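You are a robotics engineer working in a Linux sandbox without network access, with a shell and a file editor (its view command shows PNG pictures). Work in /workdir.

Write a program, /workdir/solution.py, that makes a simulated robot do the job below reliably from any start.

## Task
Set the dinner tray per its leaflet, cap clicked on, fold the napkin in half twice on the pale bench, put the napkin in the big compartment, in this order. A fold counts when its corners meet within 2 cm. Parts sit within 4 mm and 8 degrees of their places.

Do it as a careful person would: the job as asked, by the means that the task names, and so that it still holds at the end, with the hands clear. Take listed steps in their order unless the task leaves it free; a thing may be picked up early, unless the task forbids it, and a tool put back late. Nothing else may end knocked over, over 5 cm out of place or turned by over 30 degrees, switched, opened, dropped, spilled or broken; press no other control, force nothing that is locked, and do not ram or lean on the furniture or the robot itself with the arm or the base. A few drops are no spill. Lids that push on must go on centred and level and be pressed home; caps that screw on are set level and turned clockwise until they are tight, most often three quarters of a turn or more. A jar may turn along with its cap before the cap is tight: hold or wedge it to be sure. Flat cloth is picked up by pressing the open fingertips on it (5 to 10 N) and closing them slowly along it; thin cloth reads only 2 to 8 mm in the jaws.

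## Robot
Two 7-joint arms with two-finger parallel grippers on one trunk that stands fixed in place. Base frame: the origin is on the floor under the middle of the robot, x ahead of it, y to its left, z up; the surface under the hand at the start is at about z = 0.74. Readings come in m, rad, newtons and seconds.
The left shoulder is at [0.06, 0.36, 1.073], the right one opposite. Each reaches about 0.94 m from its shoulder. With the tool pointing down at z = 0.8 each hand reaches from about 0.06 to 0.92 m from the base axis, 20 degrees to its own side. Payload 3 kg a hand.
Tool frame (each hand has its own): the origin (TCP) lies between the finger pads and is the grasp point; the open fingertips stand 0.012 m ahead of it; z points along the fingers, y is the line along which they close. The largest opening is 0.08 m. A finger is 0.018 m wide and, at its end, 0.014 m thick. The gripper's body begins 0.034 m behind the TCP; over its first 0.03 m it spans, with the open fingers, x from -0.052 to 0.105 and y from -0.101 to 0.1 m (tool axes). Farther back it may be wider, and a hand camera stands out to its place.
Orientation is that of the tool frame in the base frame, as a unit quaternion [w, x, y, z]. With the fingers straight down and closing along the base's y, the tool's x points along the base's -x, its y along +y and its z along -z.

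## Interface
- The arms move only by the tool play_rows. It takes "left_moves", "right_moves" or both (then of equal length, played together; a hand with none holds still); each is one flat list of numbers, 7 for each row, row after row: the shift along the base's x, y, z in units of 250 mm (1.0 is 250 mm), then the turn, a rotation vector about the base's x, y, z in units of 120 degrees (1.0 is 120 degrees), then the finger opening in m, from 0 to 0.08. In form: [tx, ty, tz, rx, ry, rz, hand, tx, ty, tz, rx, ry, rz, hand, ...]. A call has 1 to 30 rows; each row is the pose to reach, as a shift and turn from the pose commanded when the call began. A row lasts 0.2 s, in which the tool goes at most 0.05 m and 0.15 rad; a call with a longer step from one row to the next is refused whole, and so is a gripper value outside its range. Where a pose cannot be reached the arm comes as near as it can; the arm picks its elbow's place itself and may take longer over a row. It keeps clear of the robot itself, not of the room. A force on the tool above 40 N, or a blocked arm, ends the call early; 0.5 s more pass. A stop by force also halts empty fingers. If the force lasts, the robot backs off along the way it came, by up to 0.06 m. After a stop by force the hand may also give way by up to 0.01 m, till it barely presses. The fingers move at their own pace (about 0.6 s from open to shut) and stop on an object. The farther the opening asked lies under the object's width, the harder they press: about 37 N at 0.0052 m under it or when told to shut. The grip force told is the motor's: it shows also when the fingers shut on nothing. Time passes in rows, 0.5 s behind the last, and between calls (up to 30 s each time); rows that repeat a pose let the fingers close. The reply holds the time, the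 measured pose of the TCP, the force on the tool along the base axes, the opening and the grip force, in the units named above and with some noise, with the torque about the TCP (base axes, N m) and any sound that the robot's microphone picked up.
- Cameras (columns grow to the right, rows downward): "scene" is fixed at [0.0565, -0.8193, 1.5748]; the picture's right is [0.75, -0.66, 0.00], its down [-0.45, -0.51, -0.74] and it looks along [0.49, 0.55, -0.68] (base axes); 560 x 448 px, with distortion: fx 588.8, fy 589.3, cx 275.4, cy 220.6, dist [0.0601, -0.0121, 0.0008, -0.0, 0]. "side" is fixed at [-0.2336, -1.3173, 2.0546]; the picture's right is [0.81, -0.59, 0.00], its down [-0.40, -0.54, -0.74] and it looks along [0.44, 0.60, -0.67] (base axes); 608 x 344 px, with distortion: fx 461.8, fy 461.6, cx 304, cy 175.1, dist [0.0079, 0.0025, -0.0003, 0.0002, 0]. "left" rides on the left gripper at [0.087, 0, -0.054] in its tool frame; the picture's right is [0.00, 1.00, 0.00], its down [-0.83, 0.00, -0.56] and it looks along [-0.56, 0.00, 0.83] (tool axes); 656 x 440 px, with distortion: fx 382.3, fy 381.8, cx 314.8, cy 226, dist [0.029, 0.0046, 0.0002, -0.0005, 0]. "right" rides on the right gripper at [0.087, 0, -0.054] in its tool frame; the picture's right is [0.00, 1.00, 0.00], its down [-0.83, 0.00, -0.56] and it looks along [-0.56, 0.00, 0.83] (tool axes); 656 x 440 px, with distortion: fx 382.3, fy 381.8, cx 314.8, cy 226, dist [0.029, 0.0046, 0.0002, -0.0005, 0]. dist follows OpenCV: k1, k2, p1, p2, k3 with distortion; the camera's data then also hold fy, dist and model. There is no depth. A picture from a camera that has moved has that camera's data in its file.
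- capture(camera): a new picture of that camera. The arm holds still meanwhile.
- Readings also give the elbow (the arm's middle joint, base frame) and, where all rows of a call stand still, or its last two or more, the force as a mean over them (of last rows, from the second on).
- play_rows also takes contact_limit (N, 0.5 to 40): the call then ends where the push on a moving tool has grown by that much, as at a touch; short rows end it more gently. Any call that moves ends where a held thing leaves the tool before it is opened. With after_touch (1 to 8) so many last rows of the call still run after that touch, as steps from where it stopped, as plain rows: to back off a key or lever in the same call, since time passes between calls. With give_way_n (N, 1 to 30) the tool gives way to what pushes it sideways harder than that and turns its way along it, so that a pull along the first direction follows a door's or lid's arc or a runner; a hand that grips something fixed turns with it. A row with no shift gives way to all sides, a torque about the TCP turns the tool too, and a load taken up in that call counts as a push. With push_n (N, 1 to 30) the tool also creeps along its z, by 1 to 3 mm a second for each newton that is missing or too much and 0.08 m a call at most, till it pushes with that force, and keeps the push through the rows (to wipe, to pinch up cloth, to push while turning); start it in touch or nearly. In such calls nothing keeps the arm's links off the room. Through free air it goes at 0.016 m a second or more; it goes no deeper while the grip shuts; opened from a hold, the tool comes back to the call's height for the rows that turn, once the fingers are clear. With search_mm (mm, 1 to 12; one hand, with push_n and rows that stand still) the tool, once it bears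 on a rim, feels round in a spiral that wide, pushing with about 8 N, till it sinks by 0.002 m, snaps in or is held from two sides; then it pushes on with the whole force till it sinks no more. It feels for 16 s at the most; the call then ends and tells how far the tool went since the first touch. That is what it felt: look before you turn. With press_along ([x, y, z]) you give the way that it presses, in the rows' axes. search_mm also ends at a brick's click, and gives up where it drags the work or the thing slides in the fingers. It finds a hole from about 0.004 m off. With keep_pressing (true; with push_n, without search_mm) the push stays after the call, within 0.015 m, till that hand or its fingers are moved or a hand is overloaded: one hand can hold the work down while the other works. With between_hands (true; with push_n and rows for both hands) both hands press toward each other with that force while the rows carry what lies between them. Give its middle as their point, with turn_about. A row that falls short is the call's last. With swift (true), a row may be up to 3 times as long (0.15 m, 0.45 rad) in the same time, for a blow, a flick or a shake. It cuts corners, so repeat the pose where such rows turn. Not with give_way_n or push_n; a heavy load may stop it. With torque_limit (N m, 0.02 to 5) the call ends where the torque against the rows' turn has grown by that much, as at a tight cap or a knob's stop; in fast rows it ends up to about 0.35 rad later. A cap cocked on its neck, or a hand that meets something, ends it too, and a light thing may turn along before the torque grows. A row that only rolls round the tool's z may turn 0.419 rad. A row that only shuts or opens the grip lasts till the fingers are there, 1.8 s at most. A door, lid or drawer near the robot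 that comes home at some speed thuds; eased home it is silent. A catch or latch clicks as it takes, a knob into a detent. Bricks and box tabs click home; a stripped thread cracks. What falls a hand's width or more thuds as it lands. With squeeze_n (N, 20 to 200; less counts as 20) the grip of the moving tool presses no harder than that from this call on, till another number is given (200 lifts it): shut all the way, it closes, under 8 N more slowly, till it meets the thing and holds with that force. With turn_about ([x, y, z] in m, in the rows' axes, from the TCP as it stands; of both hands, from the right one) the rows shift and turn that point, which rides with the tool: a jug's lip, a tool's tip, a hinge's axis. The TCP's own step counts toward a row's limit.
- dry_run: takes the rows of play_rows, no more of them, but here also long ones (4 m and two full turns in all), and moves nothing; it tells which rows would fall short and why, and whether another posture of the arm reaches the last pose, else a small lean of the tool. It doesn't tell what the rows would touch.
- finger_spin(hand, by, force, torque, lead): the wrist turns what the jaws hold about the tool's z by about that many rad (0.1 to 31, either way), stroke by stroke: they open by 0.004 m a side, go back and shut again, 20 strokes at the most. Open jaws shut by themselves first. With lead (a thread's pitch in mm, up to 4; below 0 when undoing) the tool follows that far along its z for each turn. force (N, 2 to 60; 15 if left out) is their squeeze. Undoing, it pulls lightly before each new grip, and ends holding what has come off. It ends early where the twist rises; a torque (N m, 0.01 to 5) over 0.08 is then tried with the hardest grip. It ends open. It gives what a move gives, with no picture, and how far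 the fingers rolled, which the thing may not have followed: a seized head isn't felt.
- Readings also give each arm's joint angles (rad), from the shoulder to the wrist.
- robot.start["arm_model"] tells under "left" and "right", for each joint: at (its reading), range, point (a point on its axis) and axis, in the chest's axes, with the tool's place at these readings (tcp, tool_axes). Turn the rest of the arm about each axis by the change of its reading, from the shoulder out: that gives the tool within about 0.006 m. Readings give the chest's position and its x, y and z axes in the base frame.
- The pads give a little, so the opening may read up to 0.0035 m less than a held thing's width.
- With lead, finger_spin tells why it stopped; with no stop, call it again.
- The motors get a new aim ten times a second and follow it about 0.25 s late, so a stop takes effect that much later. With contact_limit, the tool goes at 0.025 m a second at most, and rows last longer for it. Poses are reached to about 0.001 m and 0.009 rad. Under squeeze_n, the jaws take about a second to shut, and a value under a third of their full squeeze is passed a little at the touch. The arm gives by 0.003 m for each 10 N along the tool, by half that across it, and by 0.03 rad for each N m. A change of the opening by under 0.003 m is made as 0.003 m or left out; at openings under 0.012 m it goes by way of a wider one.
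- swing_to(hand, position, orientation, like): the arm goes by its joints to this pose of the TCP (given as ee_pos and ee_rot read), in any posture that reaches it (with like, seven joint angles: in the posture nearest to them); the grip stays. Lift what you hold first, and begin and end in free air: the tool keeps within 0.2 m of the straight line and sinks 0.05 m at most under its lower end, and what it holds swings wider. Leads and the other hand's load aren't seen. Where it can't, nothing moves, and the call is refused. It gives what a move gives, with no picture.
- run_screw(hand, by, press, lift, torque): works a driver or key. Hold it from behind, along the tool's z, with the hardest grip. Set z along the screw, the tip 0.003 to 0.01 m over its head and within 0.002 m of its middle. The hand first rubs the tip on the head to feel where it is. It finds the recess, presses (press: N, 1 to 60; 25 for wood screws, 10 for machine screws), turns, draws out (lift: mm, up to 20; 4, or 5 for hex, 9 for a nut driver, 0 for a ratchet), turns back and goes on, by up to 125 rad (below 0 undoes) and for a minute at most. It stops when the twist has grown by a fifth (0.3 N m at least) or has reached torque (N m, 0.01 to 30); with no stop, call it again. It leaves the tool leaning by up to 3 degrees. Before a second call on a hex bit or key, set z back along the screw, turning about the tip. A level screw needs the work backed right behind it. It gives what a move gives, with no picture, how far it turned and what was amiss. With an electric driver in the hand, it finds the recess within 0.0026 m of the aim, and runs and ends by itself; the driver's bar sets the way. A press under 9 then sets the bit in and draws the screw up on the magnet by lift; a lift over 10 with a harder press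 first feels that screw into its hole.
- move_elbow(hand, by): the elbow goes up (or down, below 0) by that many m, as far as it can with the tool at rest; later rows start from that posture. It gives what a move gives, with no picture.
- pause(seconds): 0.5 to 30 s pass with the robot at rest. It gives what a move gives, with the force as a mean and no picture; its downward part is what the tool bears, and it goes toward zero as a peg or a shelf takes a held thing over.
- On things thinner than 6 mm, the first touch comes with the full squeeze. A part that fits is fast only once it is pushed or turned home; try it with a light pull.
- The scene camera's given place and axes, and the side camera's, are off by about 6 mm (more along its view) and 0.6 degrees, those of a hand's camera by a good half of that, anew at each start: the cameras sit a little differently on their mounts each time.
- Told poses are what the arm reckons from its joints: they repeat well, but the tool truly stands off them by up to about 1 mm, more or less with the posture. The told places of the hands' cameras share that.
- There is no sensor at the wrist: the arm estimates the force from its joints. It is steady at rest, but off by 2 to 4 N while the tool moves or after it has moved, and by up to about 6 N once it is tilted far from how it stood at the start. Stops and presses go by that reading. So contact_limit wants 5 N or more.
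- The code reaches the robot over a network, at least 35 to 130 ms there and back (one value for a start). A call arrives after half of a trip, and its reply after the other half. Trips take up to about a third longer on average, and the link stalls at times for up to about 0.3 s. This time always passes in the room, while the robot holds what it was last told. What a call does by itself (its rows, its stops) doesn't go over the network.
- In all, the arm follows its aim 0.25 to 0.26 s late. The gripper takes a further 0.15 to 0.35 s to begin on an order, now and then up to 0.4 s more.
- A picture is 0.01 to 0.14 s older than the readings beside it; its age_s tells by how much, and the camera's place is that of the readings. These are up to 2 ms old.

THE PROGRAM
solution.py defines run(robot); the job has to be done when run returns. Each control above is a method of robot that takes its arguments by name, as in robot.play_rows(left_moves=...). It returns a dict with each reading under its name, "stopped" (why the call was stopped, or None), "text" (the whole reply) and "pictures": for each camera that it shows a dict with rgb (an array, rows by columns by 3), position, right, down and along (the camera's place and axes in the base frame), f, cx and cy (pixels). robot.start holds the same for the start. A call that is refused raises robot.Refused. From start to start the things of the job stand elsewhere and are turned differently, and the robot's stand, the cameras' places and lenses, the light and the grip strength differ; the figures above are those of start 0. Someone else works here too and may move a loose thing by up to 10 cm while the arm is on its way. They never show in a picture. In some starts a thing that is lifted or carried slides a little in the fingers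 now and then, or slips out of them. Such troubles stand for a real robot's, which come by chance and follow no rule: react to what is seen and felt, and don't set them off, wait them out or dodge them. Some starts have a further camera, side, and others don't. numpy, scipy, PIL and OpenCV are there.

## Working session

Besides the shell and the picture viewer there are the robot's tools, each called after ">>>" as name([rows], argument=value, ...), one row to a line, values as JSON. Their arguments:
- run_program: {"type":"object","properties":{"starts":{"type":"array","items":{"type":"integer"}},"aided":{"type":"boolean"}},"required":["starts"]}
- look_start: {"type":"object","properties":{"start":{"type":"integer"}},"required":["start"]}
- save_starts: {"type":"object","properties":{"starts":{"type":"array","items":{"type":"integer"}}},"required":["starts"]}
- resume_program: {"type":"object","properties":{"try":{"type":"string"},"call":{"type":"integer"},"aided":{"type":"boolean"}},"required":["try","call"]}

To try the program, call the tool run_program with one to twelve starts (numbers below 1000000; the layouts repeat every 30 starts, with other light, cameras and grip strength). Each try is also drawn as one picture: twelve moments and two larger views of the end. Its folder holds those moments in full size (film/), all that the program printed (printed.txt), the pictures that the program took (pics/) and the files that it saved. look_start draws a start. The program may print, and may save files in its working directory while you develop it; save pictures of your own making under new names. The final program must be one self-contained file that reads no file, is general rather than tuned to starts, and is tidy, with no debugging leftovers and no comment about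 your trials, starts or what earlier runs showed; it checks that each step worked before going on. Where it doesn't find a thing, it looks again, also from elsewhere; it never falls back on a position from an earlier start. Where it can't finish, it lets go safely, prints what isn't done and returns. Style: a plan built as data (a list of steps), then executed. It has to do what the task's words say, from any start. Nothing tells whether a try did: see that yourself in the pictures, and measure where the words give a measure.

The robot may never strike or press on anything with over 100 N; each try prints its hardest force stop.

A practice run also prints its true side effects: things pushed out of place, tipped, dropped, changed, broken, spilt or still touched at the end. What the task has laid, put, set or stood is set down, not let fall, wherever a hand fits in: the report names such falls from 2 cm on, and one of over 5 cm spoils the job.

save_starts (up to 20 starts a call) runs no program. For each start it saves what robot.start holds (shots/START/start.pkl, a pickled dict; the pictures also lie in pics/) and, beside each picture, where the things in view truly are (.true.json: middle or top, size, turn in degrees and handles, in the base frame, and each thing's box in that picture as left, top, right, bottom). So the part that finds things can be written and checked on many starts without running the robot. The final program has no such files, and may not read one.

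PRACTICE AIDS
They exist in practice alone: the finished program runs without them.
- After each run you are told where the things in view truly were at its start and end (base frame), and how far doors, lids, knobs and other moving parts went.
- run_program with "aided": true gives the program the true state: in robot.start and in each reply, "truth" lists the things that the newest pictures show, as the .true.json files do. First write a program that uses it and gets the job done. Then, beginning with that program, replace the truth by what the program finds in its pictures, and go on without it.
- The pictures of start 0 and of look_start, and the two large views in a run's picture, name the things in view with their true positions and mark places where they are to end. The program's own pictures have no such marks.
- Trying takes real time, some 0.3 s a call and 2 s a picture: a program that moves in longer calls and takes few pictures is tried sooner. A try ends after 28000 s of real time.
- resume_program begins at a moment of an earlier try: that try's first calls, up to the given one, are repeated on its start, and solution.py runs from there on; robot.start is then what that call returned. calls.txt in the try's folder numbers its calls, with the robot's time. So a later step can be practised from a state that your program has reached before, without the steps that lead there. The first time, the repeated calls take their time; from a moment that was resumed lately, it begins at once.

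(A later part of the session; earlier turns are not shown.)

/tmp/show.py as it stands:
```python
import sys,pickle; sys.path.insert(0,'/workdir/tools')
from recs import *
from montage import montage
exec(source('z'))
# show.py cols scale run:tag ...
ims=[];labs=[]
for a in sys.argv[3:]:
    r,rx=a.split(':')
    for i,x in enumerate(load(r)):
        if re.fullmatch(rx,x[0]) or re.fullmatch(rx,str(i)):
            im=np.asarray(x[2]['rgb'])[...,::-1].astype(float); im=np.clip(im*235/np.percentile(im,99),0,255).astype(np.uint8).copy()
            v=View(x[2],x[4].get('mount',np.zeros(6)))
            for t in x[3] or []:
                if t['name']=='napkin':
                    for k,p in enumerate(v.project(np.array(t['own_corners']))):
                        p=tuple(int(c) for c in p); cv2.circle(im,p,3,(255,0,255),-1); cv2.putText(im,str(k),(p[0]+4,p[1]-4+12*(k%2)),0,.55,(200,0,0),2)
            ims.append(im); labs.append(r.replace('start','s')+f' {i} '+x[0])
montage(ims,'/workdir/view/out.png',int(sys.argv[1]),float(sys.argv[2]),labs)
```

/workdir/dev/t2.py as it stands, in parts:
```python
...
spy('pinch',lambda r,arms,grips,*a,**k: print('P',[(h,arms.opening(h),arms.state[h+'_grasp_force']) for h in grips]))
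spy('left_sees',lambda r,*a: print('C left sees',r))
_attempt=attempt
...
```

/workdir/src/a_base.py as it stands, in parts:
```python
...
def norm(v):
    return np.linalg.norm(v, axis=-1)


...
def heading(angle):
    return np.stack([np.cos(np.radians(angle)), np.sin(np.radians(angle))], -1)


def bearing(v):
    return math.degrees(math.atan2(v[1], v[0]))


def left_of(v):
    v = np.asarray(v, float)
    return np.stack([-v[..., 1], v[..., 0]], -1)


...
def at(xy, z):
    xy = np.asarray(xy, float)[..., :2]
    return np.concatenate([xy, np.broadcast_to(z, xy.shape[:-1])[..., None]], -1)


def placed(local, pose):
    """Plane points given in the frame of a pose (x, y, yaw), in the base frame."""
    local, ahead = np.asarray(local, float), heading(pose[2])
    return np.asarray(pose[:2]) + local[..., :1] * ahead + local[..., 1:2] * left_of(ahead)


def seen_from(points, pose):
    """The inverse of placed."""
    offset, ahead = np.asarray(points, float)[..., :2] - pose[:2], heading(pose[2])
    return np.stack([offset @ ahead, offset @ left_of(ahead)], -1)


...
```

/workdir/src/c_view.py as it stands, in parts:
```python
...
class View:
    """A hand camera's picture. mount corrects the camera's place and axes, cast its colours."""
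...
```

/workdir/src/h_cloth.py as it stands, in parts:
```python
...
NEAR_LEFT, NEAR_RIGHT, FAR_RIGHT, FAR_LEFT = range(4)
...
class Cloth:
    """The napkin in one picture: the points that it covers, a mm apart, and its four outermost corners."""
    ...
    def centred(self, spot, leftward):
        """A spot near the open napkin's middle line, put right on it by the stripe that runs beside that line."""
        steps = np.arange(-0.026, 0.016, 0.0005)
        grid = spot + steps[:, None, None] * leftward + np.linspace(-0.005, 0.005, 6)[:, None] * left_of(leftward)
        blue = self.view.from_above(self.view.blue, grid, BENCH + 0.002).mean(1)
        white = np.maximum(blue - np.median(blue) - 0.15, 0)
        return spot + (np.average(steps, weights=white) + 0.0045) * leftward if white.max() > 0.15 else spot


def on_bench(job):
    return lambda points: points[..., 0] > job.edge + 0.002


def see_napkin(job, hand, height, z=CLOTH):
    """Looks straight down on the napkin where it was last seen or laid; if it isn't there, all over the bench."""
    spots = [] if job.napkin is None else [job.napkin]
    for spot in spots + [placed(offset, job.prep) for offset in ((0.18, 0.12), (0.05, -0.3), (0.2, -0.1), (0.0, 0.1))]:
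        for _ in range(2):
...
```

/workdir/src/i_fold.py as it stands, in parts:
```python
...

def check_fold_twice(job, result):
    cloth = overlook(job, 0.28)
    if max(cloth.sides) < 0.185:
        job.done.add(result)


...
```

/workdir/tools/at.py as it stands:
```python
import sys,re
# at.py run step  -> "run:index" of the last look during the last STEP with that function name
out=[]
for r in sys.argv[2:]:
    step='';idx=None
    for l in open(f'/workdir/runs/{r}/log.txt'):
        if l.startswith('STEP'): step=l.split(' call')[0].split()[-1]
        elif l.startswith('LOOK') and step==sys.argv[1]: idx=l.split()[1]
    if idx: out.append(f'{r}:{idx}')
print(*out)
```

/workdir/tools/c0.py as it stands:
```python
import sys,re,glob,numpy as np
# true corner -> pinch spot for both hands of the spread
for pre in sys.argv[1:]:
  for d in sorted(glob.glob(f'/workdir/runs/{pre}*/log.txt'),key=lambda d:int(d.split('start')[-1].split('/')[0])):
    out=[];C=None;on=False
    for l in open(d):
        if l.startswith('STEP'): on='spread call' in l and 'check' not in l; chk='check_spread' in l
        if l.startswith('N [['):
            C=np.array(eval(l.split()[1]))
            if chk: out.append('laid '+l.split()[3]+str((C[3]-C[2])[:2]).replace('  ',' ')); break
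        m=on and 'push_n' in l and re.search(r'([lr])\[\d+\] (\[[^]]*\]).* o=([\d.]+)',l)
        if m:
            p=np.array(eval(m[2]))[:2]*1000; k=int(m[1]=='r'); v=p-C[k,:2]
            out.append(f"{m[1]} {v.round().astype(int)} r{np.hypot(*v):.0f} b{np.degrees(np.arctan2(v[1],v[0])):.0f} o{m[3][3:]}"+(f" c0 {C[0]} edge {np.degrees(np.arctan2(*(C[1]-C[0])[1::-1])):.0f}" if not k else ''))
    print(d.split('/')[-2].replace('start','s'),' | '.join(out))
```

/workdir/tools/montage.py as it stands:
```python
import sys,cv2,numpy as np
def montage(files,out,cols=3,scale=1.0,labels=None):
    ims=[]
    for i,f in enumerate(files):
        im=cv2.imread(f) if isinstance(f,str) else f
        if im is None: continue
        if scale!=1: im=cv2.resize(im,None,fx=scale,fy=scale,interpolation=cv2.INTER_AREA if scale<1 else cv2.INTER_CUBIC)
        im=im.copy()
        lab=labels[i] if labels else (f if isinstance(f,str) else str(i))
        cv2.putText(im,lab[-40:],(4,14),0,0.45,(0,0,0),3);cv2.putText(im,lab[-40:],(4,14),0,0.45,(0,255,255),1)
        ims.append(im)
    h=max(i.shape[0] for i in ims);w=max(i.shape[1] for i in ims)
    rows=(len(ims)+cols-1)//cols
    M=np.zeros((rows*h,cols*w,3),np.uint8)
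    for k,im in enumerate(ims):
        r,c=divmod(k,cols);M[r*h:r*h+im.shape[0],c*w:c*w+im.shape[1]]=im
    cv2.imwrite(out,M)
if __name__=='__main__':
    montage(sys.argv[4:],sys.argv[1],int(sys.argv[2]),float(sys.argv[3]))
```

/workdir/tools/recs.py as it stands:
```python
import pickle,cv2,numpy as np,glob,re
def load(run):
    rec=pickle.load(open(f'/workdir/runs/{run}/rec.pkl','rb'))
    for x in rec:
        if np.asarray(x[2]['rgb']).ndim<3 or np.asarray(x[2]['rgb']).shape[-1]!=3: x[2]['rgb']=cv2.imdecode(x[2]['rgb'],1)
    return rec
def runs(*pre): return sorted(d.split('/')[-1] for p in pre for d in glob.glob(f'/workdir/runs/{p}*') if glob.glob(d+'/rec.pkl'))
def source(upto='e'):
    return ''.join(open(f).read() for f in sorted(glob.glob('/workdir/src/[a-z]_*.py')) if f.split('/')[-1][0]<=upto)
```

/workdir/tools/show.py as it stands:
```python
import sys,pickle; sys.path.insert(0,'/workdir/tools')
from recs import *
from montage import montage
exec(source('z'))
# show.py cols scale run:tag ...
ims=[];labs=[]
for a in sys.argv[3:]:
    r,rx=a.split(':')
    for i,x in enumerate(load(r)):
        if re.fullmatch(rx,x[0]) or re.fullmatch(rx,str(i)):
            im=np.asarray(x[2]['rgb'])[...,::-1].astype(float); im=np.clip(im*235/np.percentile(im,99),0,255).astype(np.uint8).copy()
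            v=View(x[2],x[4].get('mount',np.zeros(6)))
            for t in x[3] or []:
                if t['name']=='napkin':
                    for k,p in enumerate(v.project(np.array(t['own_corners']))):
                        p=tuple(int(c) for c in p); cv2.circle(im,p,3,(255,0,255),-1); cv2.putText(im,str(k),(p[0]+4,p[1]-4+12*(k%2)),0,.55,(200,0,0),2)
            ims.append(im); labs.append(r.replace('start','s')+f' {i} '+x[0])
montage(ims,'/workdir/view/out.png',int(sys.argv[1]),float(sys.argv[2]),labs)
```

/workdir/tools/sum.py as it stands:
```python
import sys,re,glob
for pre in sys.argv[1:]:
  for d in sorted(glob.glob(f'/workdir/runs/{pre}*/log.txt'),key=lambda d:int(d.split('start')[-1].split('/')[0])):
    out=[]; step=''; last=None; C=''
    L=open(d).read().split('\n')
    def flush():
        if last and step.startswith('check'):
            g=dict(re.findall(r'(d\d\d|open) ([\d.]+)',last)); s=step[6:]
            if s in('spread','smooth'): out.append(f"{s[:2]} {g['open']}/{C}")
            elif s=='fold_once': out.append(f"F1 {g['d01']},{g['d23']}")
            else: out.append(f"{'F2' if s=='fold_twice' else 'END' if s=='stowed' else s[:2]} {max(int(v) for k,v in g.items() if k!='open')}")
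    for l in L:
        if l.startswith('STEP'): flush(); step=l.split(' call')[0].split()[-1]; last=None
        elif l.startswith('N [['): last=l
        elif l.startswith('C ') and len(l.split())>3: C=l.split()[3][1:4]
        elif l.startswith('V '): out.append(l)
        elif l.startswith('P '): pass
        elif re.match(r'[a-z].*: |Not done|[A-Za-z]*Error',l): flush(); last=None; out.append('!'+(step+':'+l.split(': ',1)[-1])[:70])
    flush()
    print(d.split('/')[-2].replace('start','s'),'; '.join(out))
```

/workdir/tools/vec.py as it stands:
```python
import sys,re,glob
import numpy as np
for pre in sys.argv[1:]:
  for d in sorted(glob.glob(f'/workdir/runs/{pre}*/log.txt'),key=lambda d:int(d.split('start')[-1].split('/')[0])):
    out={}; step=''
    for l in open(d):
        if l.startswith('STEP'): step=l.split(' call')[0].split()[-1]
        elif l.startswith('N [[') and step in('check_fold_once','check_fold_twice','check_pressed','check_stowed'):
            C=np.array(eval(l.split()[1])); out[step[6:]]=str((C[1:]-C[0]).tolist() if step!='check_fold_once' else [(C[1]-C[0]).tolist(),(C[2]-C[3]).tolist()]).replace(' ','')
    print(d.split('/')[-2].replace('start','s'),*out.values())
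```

```bash
cd /workdir; python3 tools/sum.py 108; python3 tools/vec.py 108; python3 tools/hem.py 108
```

```text
108_s32 V 0.046 True; sp 0.81/.75; !spread:the napkin is nowhere to be seen; sp 0.81/.75; !check_spread:spread the napkin on the bench; smooth the napkin; fold t
108_s33 V 0.046 False; sp 0.94/.88; sm 0.99/.94; F1 13,5; F2 34; pr 19; END 22
108_s34 V 0.046 False; sp 0.92/.86; sm 0.97/.92; F1 10,7; F2 18; pr 13; END 10
108_s35 V 0.054 False; sp 0.94/.89; sm 1.0/.94; F1 13,6; F2 114; pr 123; END 117
108_s36 V 0.046 True; sp 0.92/.86; sm 0.97/.90; F1 17,4; F2 35; pr 95; !press_hem:stopped in row 21 (left hand): the force on the tool passed ; pr 95; !check_pressed:press the fold flat; put the napkin in the big compartme
108_s37 V 0.046 False; sp 0.93/.89; sm 1.0/.94; F1 12,6; F2 27; pr 16; END 21
108_s38 V 0.046 False; sp 0.95/.89; sm 0.98/.94; F1 12,9; F2 58; pr 24; END 23
108_s39 V 0.054 False; sp 0.96/.90; sm 1.0/.94; F1 14,7; !fold_twice:a layer of the napkin stayed on the bench; F2 316; F2 110; pr 107; END 107
108_s41 V 0.046 False; sp 0.91/.86; sm 0.96/.91; F1 31,8; F2 44; pr 29; END 31
108_s44 V 0.046 True; sp 0.96/.90; sm 1.0/.94; F1 13,7; F2 24; pr 21; END 14
108_s47 V 0.054 False; sp 0.96/.90; sm 1.0/.94; F1 15,12; F2 67; pr 40; END 41
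108_s50 V 0.046 False; sp 0.94/.88; sm 0.98/.93; F1 10,9; F2 57; pr 86; !press_hem:stopped in row 21 (left hand): the force on the tool passed ; pr 86; !check_pressed:press the fold flat; put the napkin in the big compartme
108_s32
108_s33 [[8,-9,-6],[2,-5,-1]] [[4,-10,-5],[25,-15,17],[11,-12,14]] [[5,-10,-4],[13,-12,7],[5,-11,7]] [[3,-8,-5],[4,-21,4],[-2,-19,5]]
108_s34 [[1,-10,0],[2,-7,-1]] [[2,-8,0],[9,-5,15],[0,2,9]] [[3,-8,0],[4,-3,8],[1,2,8]] [[4,-3,-1],[2,-3,7],[-1,0,7]]
108_s35 [[6,-12,1],[2,-6,-1]] [[1,-13,1],[111,-21,13],[100,-6,19]] [[4,-12,1],[122,-11,10],[96,1,5]] [[3,-8,0],[114,-24,11],[100,-29,8]]
108_s36 [[7,-14,7],[0,-4,-1]] [[4,-20,0],[27,-9,20],[-1,-2,17]] [[15,-11,-1],[18,64,57],[10,60,62]]
108_s37 [[4,-11,0],[3,-5,-1]] [[2,-12,-1],[19,-8,17],[13,-5,16]] [[4,-9,-1],[13,-4,9],[9,-2,10]] [[5,-5,0],[17,-4,11],[7,-5,12]]
108_s38 [[7,-9,-2],[3,-8,-1]] [[5,-9,-2],[52,-10,0],[58,-3,7]] [[5,-9,-1],[-11,-12,8],[-18,-14,-2]] [[6,-8,-1],[-9,-8,9],[-17,-11,-2]]
108_s39 [[6,-12,-2],[3,-6,-1]] [[4,-12,-2],[109,-10,4],[89,-3,12]] [[9,-7,-1],[102,32,3],[57,29,4]] [[5,-7,-2],[106,-14,2],[59,3,4]]
108_s41 [[-23,-20,6],[3,-7,-1]] [[-23,-18,0],[20,-12,7],[5,-13,20]] [[-23,-18,0],[-18,-18,9],[-20,-15,8]] [[-25,-5,-3],[-23,-18,5],[-26,-17,5]]
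108_s44 [[6,-12,-1],[2,-7,-1]] [[3,-12,-1],[15,0,16],[5,8,4]] [[4,-12,-1],[9,4,5],[6,8,4]] [[3,-7,-1],[8,2,5],[3,5,6]]
108_s47 [[10,-11,4],[6,-10,-1]] [[8,-12,-3],[65,-16,1],[62,-5,3]] [[9,-11,-2],[-19,-18,12],[-30,-8,6]] [[7,-9,-4],[-29,-15,7],[-33,-7,4]]
108_s50 [[4,-9,-3],[3,-8,-1]] [[3,-9,-2],[54,-17,2],[55,-10,8]] [[9,-6,-1],[2,74,16],[5,78,17]]
 33 x 550 free-hand -91.0 y 36.0 c2,c3 from tips [[0, 13, -6], [2, 19, -2]] op [3.9 9.6] moved [1 0] F2 [[25, -15, 17], [11, -12, 14]]
 34 x 549 free-hand -74.0 y 46.0 c2,c3 from tips [[0, 10, -2], [0, 16, 1]] op [ 3.6 10.2] moved [-3 -1] F2 [[9, -5, 15], [0, 2, 9]]
 35 x 565 free-hand -60.0 y 29.0 c2,c3 from tips [[0, 7, -1], [0, 15, 11]] op [2.5 2.5] moved [0 0] F2 [[111, -21, 13], [100, -6, 19]]
 36 x 542 free-hand -65.0 y 53.0 c2,c3 from tips [[0, 12, -5], [1, 15, 1]] op [3.  4.9] moved [0 1] F2 [[27, -9, 20], [-1, -2, 17]]
 37 x 549 free-hand -78.0 y 41.0 c2,c3 from tips [[1, 12, -5], [2, 17, -2]] op [ 3.9 12.5] moved [0 0] F2 [[19, -8, 17], [13, -5, 16]]
 38 x 551 free-hand -76.0 y 39.0 c2,c3 from tips [[1, 7, -5], [6, 14, 9]] op [5.8 8.6] moved [ 0 -1] F2 [[52, -10, 0], [58, -3, 7]]
 39 x 532 free-hand -55.0 y 21.0 c2,c3 from tips [[0, 6, -3], [0, 17, 7]] op [2.7 2. ] moved [0 0] F2 [[109, -10, 4], [89, -3, 12]]
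 41 x 544 free-hand -65.0 y 32.0 c2,c3 from tips [[1, 9, -3], [1, 15, -1]] op [3.2 7.8] moved [-2  0] F2 [[20, -12, 7], [5, -13, 20]]
 44 x 550 free-hand -77.0 y 49.0 c2,c3 from tips [[1, 12, -3], [1, 19, 1]] op [ 4.5 11.1] moved [0 0] F2 [[15, 0, 16], [5, 8, 4]]
 47 x 489 free-hand -62.0 y 36.0 c2,c3 from tips [[0, 4, 1], [0, 12, 6]] op [2.7 2.7] moved [0 0] F2 [[65, -16, 1], [62, -5, 3]]
 50 x 597 free-hand -77.0 y 36.0 c2,c3 from tips [[2, 5, -4], [2, 14, -1]] op [ 5.4 11.9] moved [0 0] F2 [[54, -17, 2], [55, -10, 8]]
```

```bash
cd /workdir; python3 tools/c0.py 108 | cut -c1-130; python3 tools/zoom.py 6 60 1.8 0 108_start32:13 108_start41:13 108_start36:13 108_start33:13 108_start34:13 108_start44:13 $(python3 tools/at.py check_spread 108_start{32,41,36,33,34,44}) $(python3 tools/at.py check_smooth 108_start{47,41,36,33,34,44}); cp view/out.png view/o1.png; python3 tools/show.py 3 0.7 $(python3 tools/at.py check_spread 108_start{32,41,36}) $(python3 tools/at.py check_fold_once 108_start{33,41,36})
```

```text
108_s32 r [20 24] r31 b50 o024 | l [ 24 -20] r31 b-40 o022 c0 [570 331 741] edge -80 | laid 0.81[ 24 179]
108_s33 r [18 22] r28 b52 o021 | l [ 21 -12] r24 b-31 o021 c0 [536 329 741] edge -78 | laid 0.94[ 5 321]
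108_s34 r [19 20] r27 b47 o02 | l [  4 -16] r16 b-77 o023 c0 [587 335 741] edge -89 | laid 0.92[ -4 321]
108_s35 r [18 23] r29 b52 o028 | l [ 19 -16] r25 b-39 o021 c0 [547 336 741] edge -81 | laid 0.94[ -8 321]
108_s36 r [16 21] r27 b52 o046 | l [ 17 -16] r23 b-44 o023 c0 [562 323 741] edge -82 | laid 0.92[ 31 317]
108_s37 r [19 20] r28 b46 o018 | l [ 18 -17] r24 b-43 o021 c0 [565 340 741] edge -86 | laid 0.93[ 16 321]
108_s38 r [18 21] r28 b48 o045 | l [ 23 -21] r31 b-43 o022 c0 [561 315 741] edge -83 | laid 0.95[ 10 321]
108_s39 r [17 22] r28 b51 o021 | l [ 26 -14] r30 b-29 o022 c0 [529 319 741] edge -76 | laid 0.96[ 8 322]
108_s41 r [20 22] r30 b48 o021 | l [  9 -20] r22 b-66 o042 c0 [588 325 741] edge -88 | laid 0.91[ -5 321]
108_s44 r [19 20] r27 b47 o019 | l [ 22 -18] r28 b-40 o019 c0 [564 328 742] edge -83 | laid 0.96[ 11 320]
108_s47 r [19 23] r30 b51 o021 | l [ 28 -16] r32 b-29 o021 c0 [530 313 741] edge -75 | laid 0.96[ 6 321]
108_s50 r [16 20] r25 b52 o02 | l [  6 -14] r16 b-67 o02 c0 [619 387 741] edge -84 | laid 0.94[-21 320]
```

View /workdir/view/o1.png

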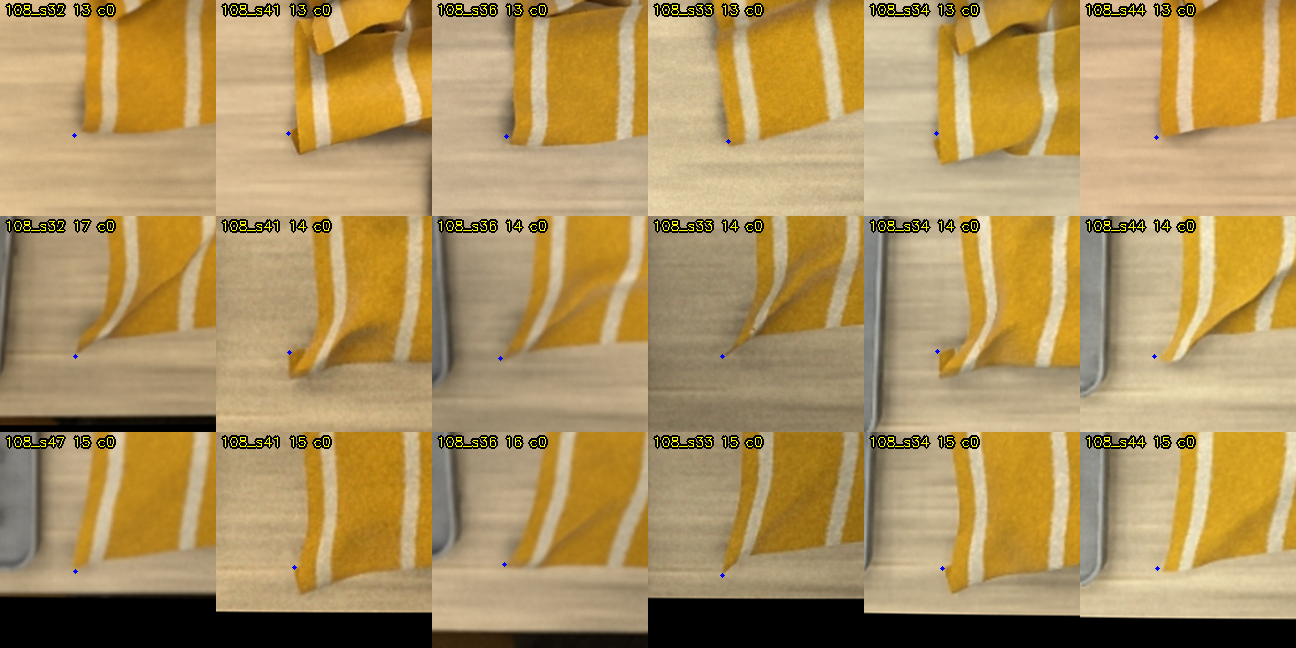

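View /workdir/view/out.png

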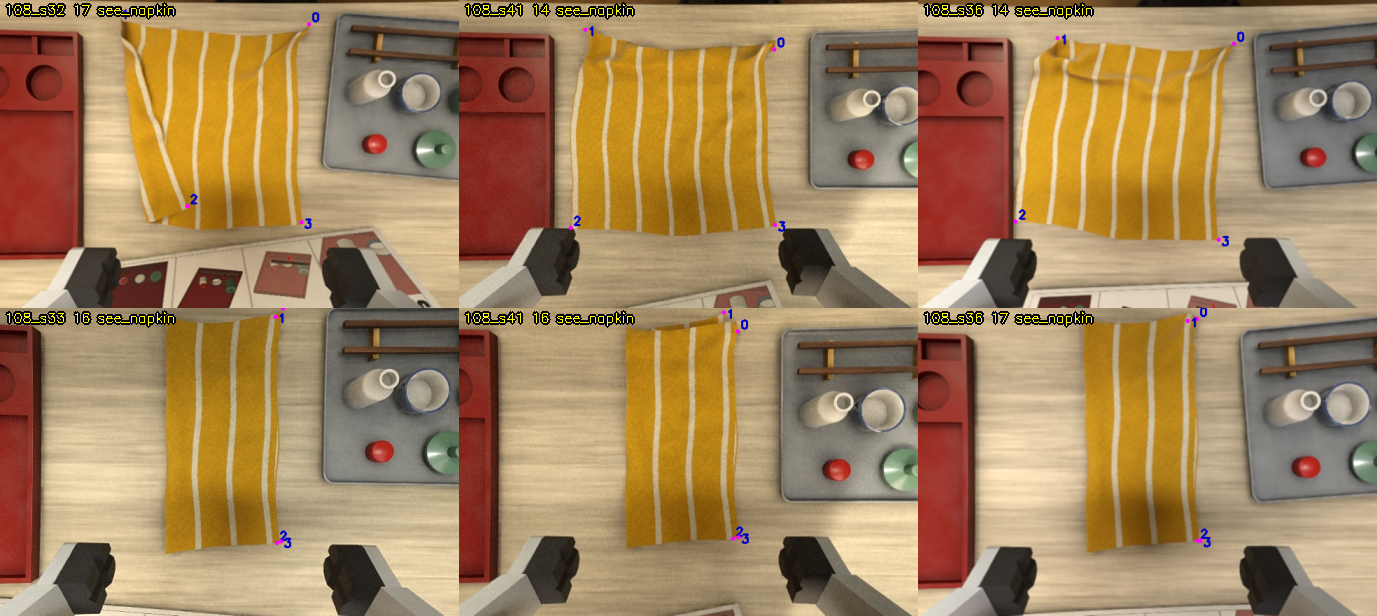

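```bash
cd /workdir; cat > /tmp/d.py <<'E'
import sys,re,glob,ast,numpy as np
for d in sorted(glob.glob('/workdir/runs/108_*')):
    step='';N=[];R=[]
    for l in open(d+'/log.txt'):
        if l.startswith('STEP'):
            if step=='spread': break
            step=l.split(' call')[0].split()[-1]
        if step=='spread' and l.startswith('N [['): N.append(np.array(ast.literal_eval(l[2:l.index(']]')+2])))
        if step=='spread' and l.startswith('C '): R.append(np.array(ast.literal_eval(l[l.index('[['):l.index(']]')+2])))
    print(d[-2:],'c1',N[-2][1],'c0',N[-2][0][:2],'seen',R[-2][0],'d01',np.linalg.norm(N[-2][0]-N[-2][1]).round(),'-> c0',N[-1][0][:2],'seen',R[-1][0],'c2',N[-1][2],'c3',N[-1][3])
E
python3 /tmp/d.py; python3 tools/show.py 3 0.7 108_start41:10 108_start41:12 108_start41:13 108_start32:12 108_start32:13 108_start44:12
```

```text
32 c1 [616  57 795] c0 [572 327] seen [561 322] d01 279.0 -> c0 [570 331] seen [572 328] c2 [776 209 741] c3 [755 335 741]
33 c1 [594  61 770] c0 [542 328] seen [648 348] d01 274.0 -> c0 [536 329] seen [657 346] c2 [770 210 741] c3 [759 339 741]
34 c1 [592  56 769] c0 [572 335] seen [578 339] d01 281.0 -> c0 [587 335] seen [567 331] c2 [772 210 741] c3 [755 336 741]
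35 c1 [592  66 770] c0 [554 335] seen [642 344] d01 273.0 -> c0 [547 336] seen [587 341] c2 [773 211 741] c3 [757 341 741]
36 c1 [598  51 762] c0 [568 319] seen [549 317] d01 270.0 -> c0 [562 323] seen [556 323] c2 [770 212 741] c3 [756 321 741]
37 c1 [582  63 778] c0 [569 338] seen [552 338] d01 278.0 -> c0 [565 340] seen [559 340] c2 [774 212 741] c3 [758 340 741]
38 c1 [596  46 769] c0 [564 312] seen [551 305] d01 269.0 -> c0 [561 315] seen [561 310] c2 [774 214 741] c3 [752 328 741]
39 c1 [597  52 768] c0 [535 319] seen [658 342] d01 275.0 -> c0 [529 319] seen [530 317] c2 [773 212 741] c3 [759 339 741]
41 c1 [597  50 771] c0 [569 323] seen [559 320] d01 276.0 -> c0 [588 325] seen [575 322] c2 [770 197 741] c3 [754 328 741]
44 c1 [598  50 770] c0 [574 328] seen [738 332] d01 281.0 -> c0 [564 328] seen [563 327] c2 [775 213 741] c3 [751 336 741]
47 c1 [598  54 771] c0 [534 311] seen [526 304] d01 267.0 -> c0 [530 313] seen [532 306] c2 [773 216 741] c3 [759 331 741]
50 c1 [648 119 772] c0 [607 388] seen [658 397] d01 274.0 -> c0 [619 387] seen [651 395] c2 [826 265 741] c3 [806 395 741]
```

View /workdir/view/out.png

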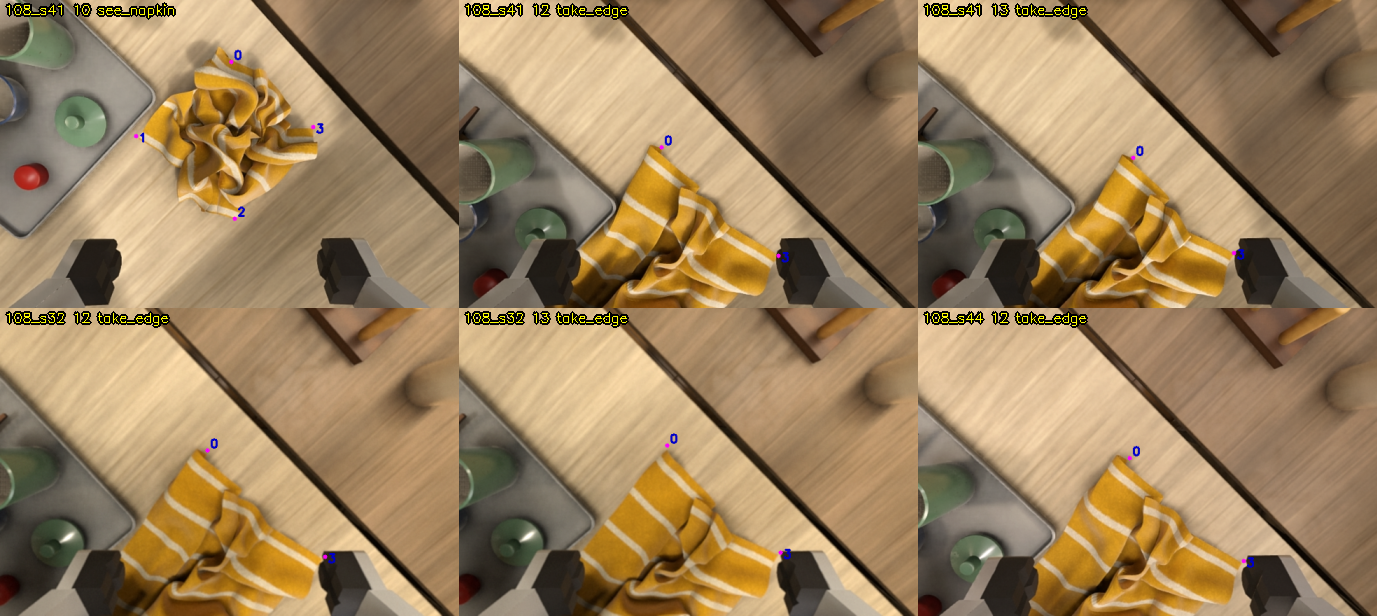

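```bash
cd /workdir; cat > tools/land.py <<'E'
import sys,re,glob,ast,numpy as np
# land.py runs : error budget of fold 2 (mm): where the left tips let go from c0, c3 from tips while held, landing shift
for pre in sys.argv[1:]:
  for d in sorted(glob.glob(f'/workdir/runs/{pre}_*')):
    step='';seen=[];cor=None;T=None;rel=None;E=None;H=None;pin=None;Pr=None
    for l in open(d+'/log.txt'):
        if l.startswith('STEP'): step=l.split(' call')[0].split()[-1]
        m=re.search(r'l\[\d+\] (\[.*?\]).*? o=([\d.]+)',l)
        if m:
            H=np.array(ast.literal_eval(m[1]))*1000
            if step=='fold_twice' and len(seen)>=3 and float(m[2])>.02 and rel is None: rel=H
            if step=='fold_twice' and 'push_n' in l: seen=seen[-1:]; rel=None
        if l.startswith('N [['):
            T=np.array(ast.literal_eval(l[2:l.index(']]')+2]))
            if step=='check_fold_twice': E=T
            if step=='check_pressed': Pr=T
        if step=='check_fold_once' and l.startswith('C overlook'): cor=np.array(ast.literal_eval(l[l.index('[['):l.index(']]')+2])); cT=None
        if step=='fold_twice' and l.startswith('C left sees'): seen.append((np.array([float(v) for v in l.split('[')[1].split(']')[0].split()])*1000,H,T))
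    if len(seen)<3 or rel is None or E is None: continue
    err=seen[0][0]-cor[3]; free=seen[2][0]-err; H,T=seen[2][1:]
    f=lambda v: str(np.round(v).astype(int)).replace('  ',' ')
    print(d[-11:].replace('start','s'),'cor3err',f(cor[3]-seen[0][2][3,:2]),'free err',f(free-T[0,:2]),'z',T[0,2],'swerve',f(T[0,1]-seen[0][2][0,1]),'c3-tips',f((T[3]-H)[1]),'rel-c0',f((rel-T[0])[:2]),'F2 c3-rel',f((E[3]-rel)[:2]),'c2-rel',f((E[2]-rel)[:2]),'pr c3-rel',f((Pr[3]-rel)[:2]) if Pr is not None else '','c2-rel',f((Pr[2]-rel)[:2]) if Pr is not None else '','c0 moved',f((Pr[0]-T[0])[:2]) if Pr is not None else '')
E
python3 tools/land.py 107 108
```

```text
107_s32 cor3err [3 1] free err [2 2] z 741 swerve 22 c3-tips 16 rel-c0 [ 60 -16] F2 c3-rel [-47 14] c2-rel [-41  6] pr c3-rel [-47 14] c2-rel [-46  8] c0 moved [2 1]
107_s42 cor3err [1 1] free err [1 2] z 741 swerve 20 c3-tips 13 rel-c0 [ 59 -16] F2 c3-rel [-28 21] c2-rel [0 2] pr c3-rel [-92 25] c2-rel [-92  9] c0 moved [-7 0]
107_s43 cor3err [ 1 -1] free err [-3 -2] z 741 swerve 33 c3-tips 19 rel-c0 [ 55 -19] F2 c3-rel [-29  3] c2-rel [-44 14] pr c3-rel [-104 -11] c2-rel [-28 13] c0 moved [-79 -21]
107_s50 cor3err [ 1 -1] free err [-5 -3] z 746 swerve 19 c3-tips 13 rel-c0 [ 52 -18] F2 c3-rel [-23 14] c2-rel [-8 7] pr c3-rel [-74 15] c2-rel [-75 10] c0 moved [-5 -4]
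107_s52 cor3err [3 0] free err [ 0 -1] z 741 swerve 17 c3-tips 16 rel-c0 [ 59 -17] F2 c3-rel [-61 28] c2-rel [-53 21] pr c3-rel [-61 25] c2-rel [-59 20] c0 moved [ 0 -3]
107_s53 cor3err [1 0] free err [-2 -2] z 743 swerve 19 c3-tips 11 rel-c0 [ 56 -18] F2 c3-rel [23 3] c2-rel [23 -6] pr c3-rel [12 8] c2-rel [16 -3] c0 moved [-12 -6]
107_s54 cor3err [ 6 -2] free err [0 0] z 741 swerve 30 c3-tips 15 rel-c0 [ 58 -17] F2 c3-rel [-16 26] c2-rel [-10 18] pr c3-rel [-70 34] c2-rel [-70 20] c0 moved [-1 1]
107_s55 cor3err [ 3 -1] free err [2 0] z 741 swerve 24 c3-tips 16 rel-c0 [ 61 -16] F2 c3-rel [-48 24] c2-rel [-44 17] pr c3-rel [-58 24] c2-rel [-57 19] c0 moved [-1 -3]
108_s33 cor3err [ 3 -2] free err [ 0 -6] z 750 swerve 17 c3-tips 19 rel-c0 [ 58 -28] F2 c3-rel [-46 16] c2-rel [-32 12] pr c3-rel [-48 18] c2-rel [-40 16] c0 moved [5 1]
108_s34 cor3err [1 0] free err [-2 -1] z 741 swerve 31 c3-tips 16 rel-c0 [ 57 -22] F2 c3-rel [-60 23] c2-rel [-51 16] pr c3-rel [-60 22] c2-rel [-57 17] c0 moved [-4 -2]
108_s35 cor3err [2 2] free err [-2 2] z 741 swerve 13 c3-tips 15 rel-c0 [ 76 -19] F2 c3-rel [24 13] c2-rel [34 -2] pr c3-rel [-128  19] c2-rel [-102  7] c0 moved [-147  -1]
108_s36 cor3err [ 0 -2] free err [-6 -8] z 741 swerve 35 c3-tips 15 rel-c0 [ 53 -29] F2 c3-rel [-54 28] c2-rel [-26 21] pr c3-rel [-62 90] c2-rel [-54 94] c0 moved [-19  1]
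108_s37 cor3err [ 1 -1] free err [ 0 -2] z 742 swerve 21 c3-tips 17 rel-c0 [ 58 -23] F2 c3-rel [-46 18] c2-rel [-40 15] pr c3-rel [-50 18] c2-rel [-46 16] c0 moved [-1 -3]
108_s38 cor3err [3 2] free err [-1 -1] z 745 swerve 23 c3-tips 14 rel-c0 [ 57 -24] F2 c3-rel [ 1 20] c2-rel [-5 13] pr c3-rel [-79  8] c2-rel [-72 10] c0 moved [-4 -2]
108_s39 cor3err [29 2] free err [-4 10] z 745 swerve -2 c3-tips 17 rel-c0 [ 78 -14] F2 c3-rel [11 11] c2-rel [31 4] pr c3-rel [-184  -7] c2-rel [-139  -4] c0 moved [-163 -50]
108_s41 cor3err [2 0] free err [-15 -4] z 745 swerve 16 c3-tips 15 rel-c0 [ 65 -24] F2 c3-rel [-62 11] c2-rel [-47 12] pr c3-rel [-82 13] c2-rel [-80 10] c0 moved [3 4]
108_s44 cor3err [ 1 -2] free err [-2 -1] z 743 swerve 29 c3-tips 19 rel-c0 [ 56 -22] F2 c3-rel [-51 30] c2-rel [-41 22] pr c3-rel [-50 30] c2-rel [-47 26] c0 moved [ 0 -1]
108_s47 cor3err [3 1] free err [-4 1] z 745 swerve 18 c3-tips 12 rel-c0 [ 55 -19] F2 c3-rel [ 7 14] c2-rel [10 3] pr c3-rel [-95  9] c2-rel [-84 -1] c0 moved [-10 -2]
108_s50 cor3err [ 1 -1] free err [-4 -4] z 747 swerve 21 c3-tips 14 rel-c0 [ 55 -26] F2 c3-rel [ 0 16] c2-rel [-1 9] pr c3-rel [-57 102] c2-rel [-60 98] c0 moved [-7 -2]
```

```bash
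cd /workdir; cat > /tmp/e.py <<'E'
import sys,re,glob,ast,numpy as np
for d in sorted(glob.glob('/workdir/runs/10[678]_*')):
    step='';o={}
    for l in open(d+'/log.txt'):
        if l.startswith('STEP'): step=l.split(' call')[0].split()[-1]
        if l.startswith('C overlook'): c=l.split()[3]+' '+l[l.index(']]')+3:].strip()
        if l.startswith('N [[') and step in('check_smooth','check_fold_once'):
            C=np.array(ast.literal_eval(l[2:l.index(']]')+2])); w=l.split()
            o[step]=c+(f' true {w[5]} {w[11]} {w[7]} {w[9]} z {C[0,2]-741} {C[1,2]-741}' if step=='check_smooth' else f' {(C[1]-C[0]).tolist()}')
    if o: print(d[-11:].replace('start','s'),' | '.join(o.values()).replace(', ',','))
E
python3 /tmp/e.py
```

```text
106_s32 0.932 [312,320,319,308] true 313 321 317 293 z 0 1 | 0.463 [160,319,161,304] [4,-15,-7]
106_s40 0.944 [319,322,321,309] true 316 320 319 297 z 8 0 | 0.483 [164,331,161,325] [7,-8,-7]
106_s42 0.918 [308,314,319,306] true 309 318 319 290 z 0 0 | 0.444 [159,307,157,294] [2,-12,7]
106_s43 0.941 [309,318,319,321] true 307 320 318 318 z 2 0 | 0.477 [158,331,161,324] [6,-7,1]
106_s44 0.939 [302,315,321,318] true 298 316 319 317 z 0 2 | 0.478 [159,331,161,324] [9,-6,-3]
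106_s45 0.927 [311,319,319,304] true 313 319 319 290 z 0 0 | 0.478 [159,329,161,325] [3,-4,-7]
106_s46 0.942 [316,319,320,313] true 318 320 319 310 z 0 0 | 0.479 [161,331,160,322] [3,-16,1]
106_s47 0.943 [316,316,318,306] true 319 320 317 315 z -1 0 | 0.464 [160,320,160,305] [8,-9,3]
106_s48 0.941 [315,319,320,314] true 317 320 319 311 z 0 0 | 0.476 [159,331,160,321] [4,-10,0]
106_s49 0.933 [311,320,320,309] true 312 321 320 295 z 0 0 | 0.477 [161,331,162,321] [4,-10,-1]
106_s54 0.932 [311,320,320,304] true 312 320 320 290 z 0 1 | 0.477 [158,330,161,317] [2,-7,0]
107_s32 0.942 [316,317,321,315] true 316 318 319 315 z 0 0 | 0.436 [158,302,161,287] [1,-12,5]
107_s41 0.900 [307,318,320,300] true 310 320 319 285 z 0 0 | 0.815 [281,317,285,294] [7,-283,0]
107_s42 0.904 [304,301,318,293] true 312 318 318 290 z 0 0 | 0.408 [158,283,160,267] [-4,-13,-1]
107_s43 0.924 [305,309,322,308] true 303 316 320 295 z 0 3 | 0.474 [160,328,160,317] [4,-9,0]
107_s45 0.950 [317,318,319,314] true 316 319 319 311 z 0 0 | 0.482 [162,332,160,322] [4,-9,0]
107_s50 0.929 [311,319,320,305] true 314 322 319 292 z 0 0 | 0.476 [163,330,159,324] [7,-11,-2]
107_s52 0.941 [313,318,320,311] true 318 320 318 311 z 0 0 | 0.478 [160,331,161,321] [7,-9,0]
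107_s53 0.930 [308,319,321,308] true 310 319 319 294 z 0 0 | 0.477 [160,331,161,319] [3,-9,-1]
107_s54 0.920 [304,322,320,302] true 303 321 319 290 z 0 3 | 0.474 [156,325,159,322] [4,-8,0]
107_s55 0.941 [316,318,319,315] true 315 320 319 314 z 0 1 | 0.480 [160,329,160,322] [6,-10,1]
108_s33 0.945 [315,319,320,319] true 312 320 319 318 z 7 0 | 0.478 [162,332,161,324] [8,-9,-6]
108_s34 0.928 [312,319,320,305] true 313 320 319 291 z 0 0 | 0.477 [160,331,161,316] [1,-10,0]
108_s35 0.943 [313,318,319,311] true 317 320 318 307 z 0 0 | 0.475 [160,330,160,320] [6,-12,1]
108_s36 0.906 [309,299,301,308] true 309 312 298 309 z 2 5 | 0.475 [158,330,160,316] [7,-14,7]
108_s37 0.943 [317,318,320,316] true 315 319 318 314 z 2 0 | 0.479 [163,330,160,321] [4,-11,0]
108_s38 0.940 [318,318,319,319] true 314 319 319 316 z 3 1 | 0.479 [162,331,161,325] [7,-9,-2]
108_s39 0.945 [315,318,319,319] true 313 321 319 317 z 2 0 | 0.476 [162,331,160,324] [6,-12,-2]
108_s41 0.914 [310,319,321,305] true 312 320 320 289 z 0 0 | 0.464 [155,313,161,309] [-23,-20,6]
108_s44 0.945 [314,319,319,319] true 314 319 318 317 z 1 0 | 0.480 [163,332,161,323] [6,-12,-1]
108_s47 0.947 [319,317,319,318] true 317 319 319 317 z 4 0 | 0.442 [158,305,160,291] [10,-11,4]
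108_s50 0.930 [311,319,319,309] true 312 321 319 294 z 0 0 | 0.475 [161,329,161,323] [4,-9,-3]
```

```bash
cd /workdir; python3 - <<'E'
p='src/h_cloth.py'; s=open(p).read()
s=s.replace('''        return spot + (np.average(steps, weights=white) + 0.0045) * leftward if white.max() > 0.15 else spot
''','''        return spot + (np.average(steps, weights=white) + 0.0045) * leftward if white.max() > 0.15 else spot

    def middle_line(self):
        """The near and the far end of the open napkin's middle line."""
        ahead, spot = heading(self.yaw), self.corners[[NEAR_LEFT, NEAR_RIGHT]].mean(0)
        track = [spot := self.centred(spot + step * ahead, left_of(ahead)) for step in (0.02, 0.07, 0.07, 0.07, 0.055)]
        line = (*track[0], bearing(track[-1] - track[0]))
        along, aside = seen_from(self.points, line).T
        along = along[np.abs(aside) < 0.01]
        return placed(((along.min(), 0), (along.max(), 0)), line)
''')
open(p,'w').write(s)
E
cat tools/recs.py; cat > /tmp/ml.py <<'E'
import sys,glob,subprocess; sys.path.insert(0,'/workdir/tools')
from recs import *
exec(source('z'))
for step in ('check_smooth','check_spread'):
  runs=[d.split('/')[-1] for d in sorted(glob.glob('/workdir/runs/10[78]_*'))]
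  if step=='check_spread': runs=['107_start44','108_start32','107_start41','107_start43','108_start36']
  for a in subprocess.check_output(['python3','/workdir/tools/at.py',step]+runs,text=True).split():
    r,i=a.split(':'); x=load(r)[int(i)]; v=View(x[2],x[4]['mount'],x[4]['cast'],x[4]['right_opening'])
    c=Cloth(v,lambda p:p[...,0]>.298); n,f=c.middle_line(); C=np.array([t for t in x[3] if t['name']=='napkin'][0]['own_corners'])[:,:2]
    print(a,round(c.area/.1024,2),'len',round(1000*norm(f-n)),'near',((n-C[:2].mean(0))*1000).round(),'far',((f-C[2:].mean(0))*1000).round(),'yaw',round(c.yaw),round(bearing(f-n)), 'far-c3',round(1000*norm(f-C[3])))
E
python3 /tmp/ml.py
```

```text
import pickle,cv2,numpy as np,glob,re
def load(run):
    rec=pickle.load(open(f'/workdir/runs/{run}/rec.pkl','rb'))
    for x in rec:
        if np.asarray(x[2]['rgb']).ndim<3 or np.asarray(x[2]['rgb']).shape[-1]!=3: x[2]['rgb']=cv2.imdecode(x[2]['rgb'],1)
    return rec
def runs(*pre): return sorted(d.split('/')[-1] for p in pre for d in glob.glob(f'/workdir/runs/{p}*') if glob.glob(d+'/rec.pkl'))
def source(upto='e'):
    return ''.join(open(f).read() for f in sorted(glob.glob('/workdir/src/[a-z]_*.py')) if f.split('/')[-1][0]<=upto)
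107_start32:15 0.95 len 314 near [16. -1.] far [13. -0.] yaw 1 2 far-c3 161
107_start41:16 0.9 len 293 near [21. -2.] far [11.  1.] yaw 1 2 far-c3 160
107_start42:14 0.9 len 307 near [ 8. -1.] far [11.  1.] yaw 0 1 far-c3 159
107_start43:14 0.93 len 310 near [ 7. -3.] far [12. -2.] yaw -2 -4 far-c3 163
107_start45:15 0.95 len 318 near [ 8. -1.] far [10.  1.] yaw 3 3 far-c3 159
107_start50:15 0.93 len 311 near [ 4. -3.] far [ 8. -1.] yaw 2 4 far-c3 161
107_start52:15 0.94 len 315 near [12. -2.] far [11. -1.] yaw 0 0 far-c3 161
107_start53:15 0.93 len 313 near [3. 2.] far [10.  0.] yaw 5 5 far-c3 161
107_start54:15 0.92 len 309 near [10.  1.] far [13. -1.] yaw 0 2 far-c3 162
107_start55:15 0.94 len 314 near [15. -3.] far [12. -2.] yaw 1 1 far-c3 162
108_start33:15 0.94 len 317 near [14. -0.] far [12. -3.] yaw -1 -2 far-c3 163
108_start34:15 0.93 len 313 near [ 3. -1.] far [11. -0.] yaw 1 3 far-c3 161
108_start35:15 0.94 len 315 near [ 9. -3.] far [10.  1.] yaw 0 1 far-c3 159
108_start36:16 0.9 len 311 near [ 7. -4.] far [  6. -12.] yaw -8 -10 far-c3 160
108_start37:15 0.94 len 313 near [14. -5.] far [11. -2.] yaw -1 -1 far-c3 161
108_start38:15 0.94 len 316 near [14. -5.] far [13.  1.] yaw 0 0 far-c3 159
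108_start39:15 0.95 len 315 near [13. -3.] far [ 9. -3.] yaw -1 -1 far-c3 163
108_start41:15 0.91 len 304 near [12. -3.] far [11.  1.] yaw 1 3 far-c3 160
108_start44:15 0.94 len 315 near [14. -5.] far [11. -2.] yaw -1 -2 far-c3 161
108_start47:15 0.95 len 317 near [13.  1.] far [11.  0.] yaw -1 -2 far-c3 159
108_start50:16 0.93 len 313 near [ 5. -1.] far [11. -1.] yaw 2 3 far-c3 162
107_start44:16 0.74 len 283 near [ 12. -18.] far [ 22. -64.] yaw -1 -3 far-c3 161
108_start32:17 0.76 len 308 near [ 12. -12.] far [ 23. -80.] yaw -1 -4 far-c3 170
107_start41:14 0.85 len 289 near [21.  2.] far [16. -0.] yaw 0 -3 far-c3 162
107_start43:13 0.82 len 284 near [ 13. -11.] far [15. -1.] yaw -3 -5 far-c3 162
108_start36:14 0.86 len 301 near [  5. -16.] far [11. -4.] yaw -5 -6 far-c3 162
```

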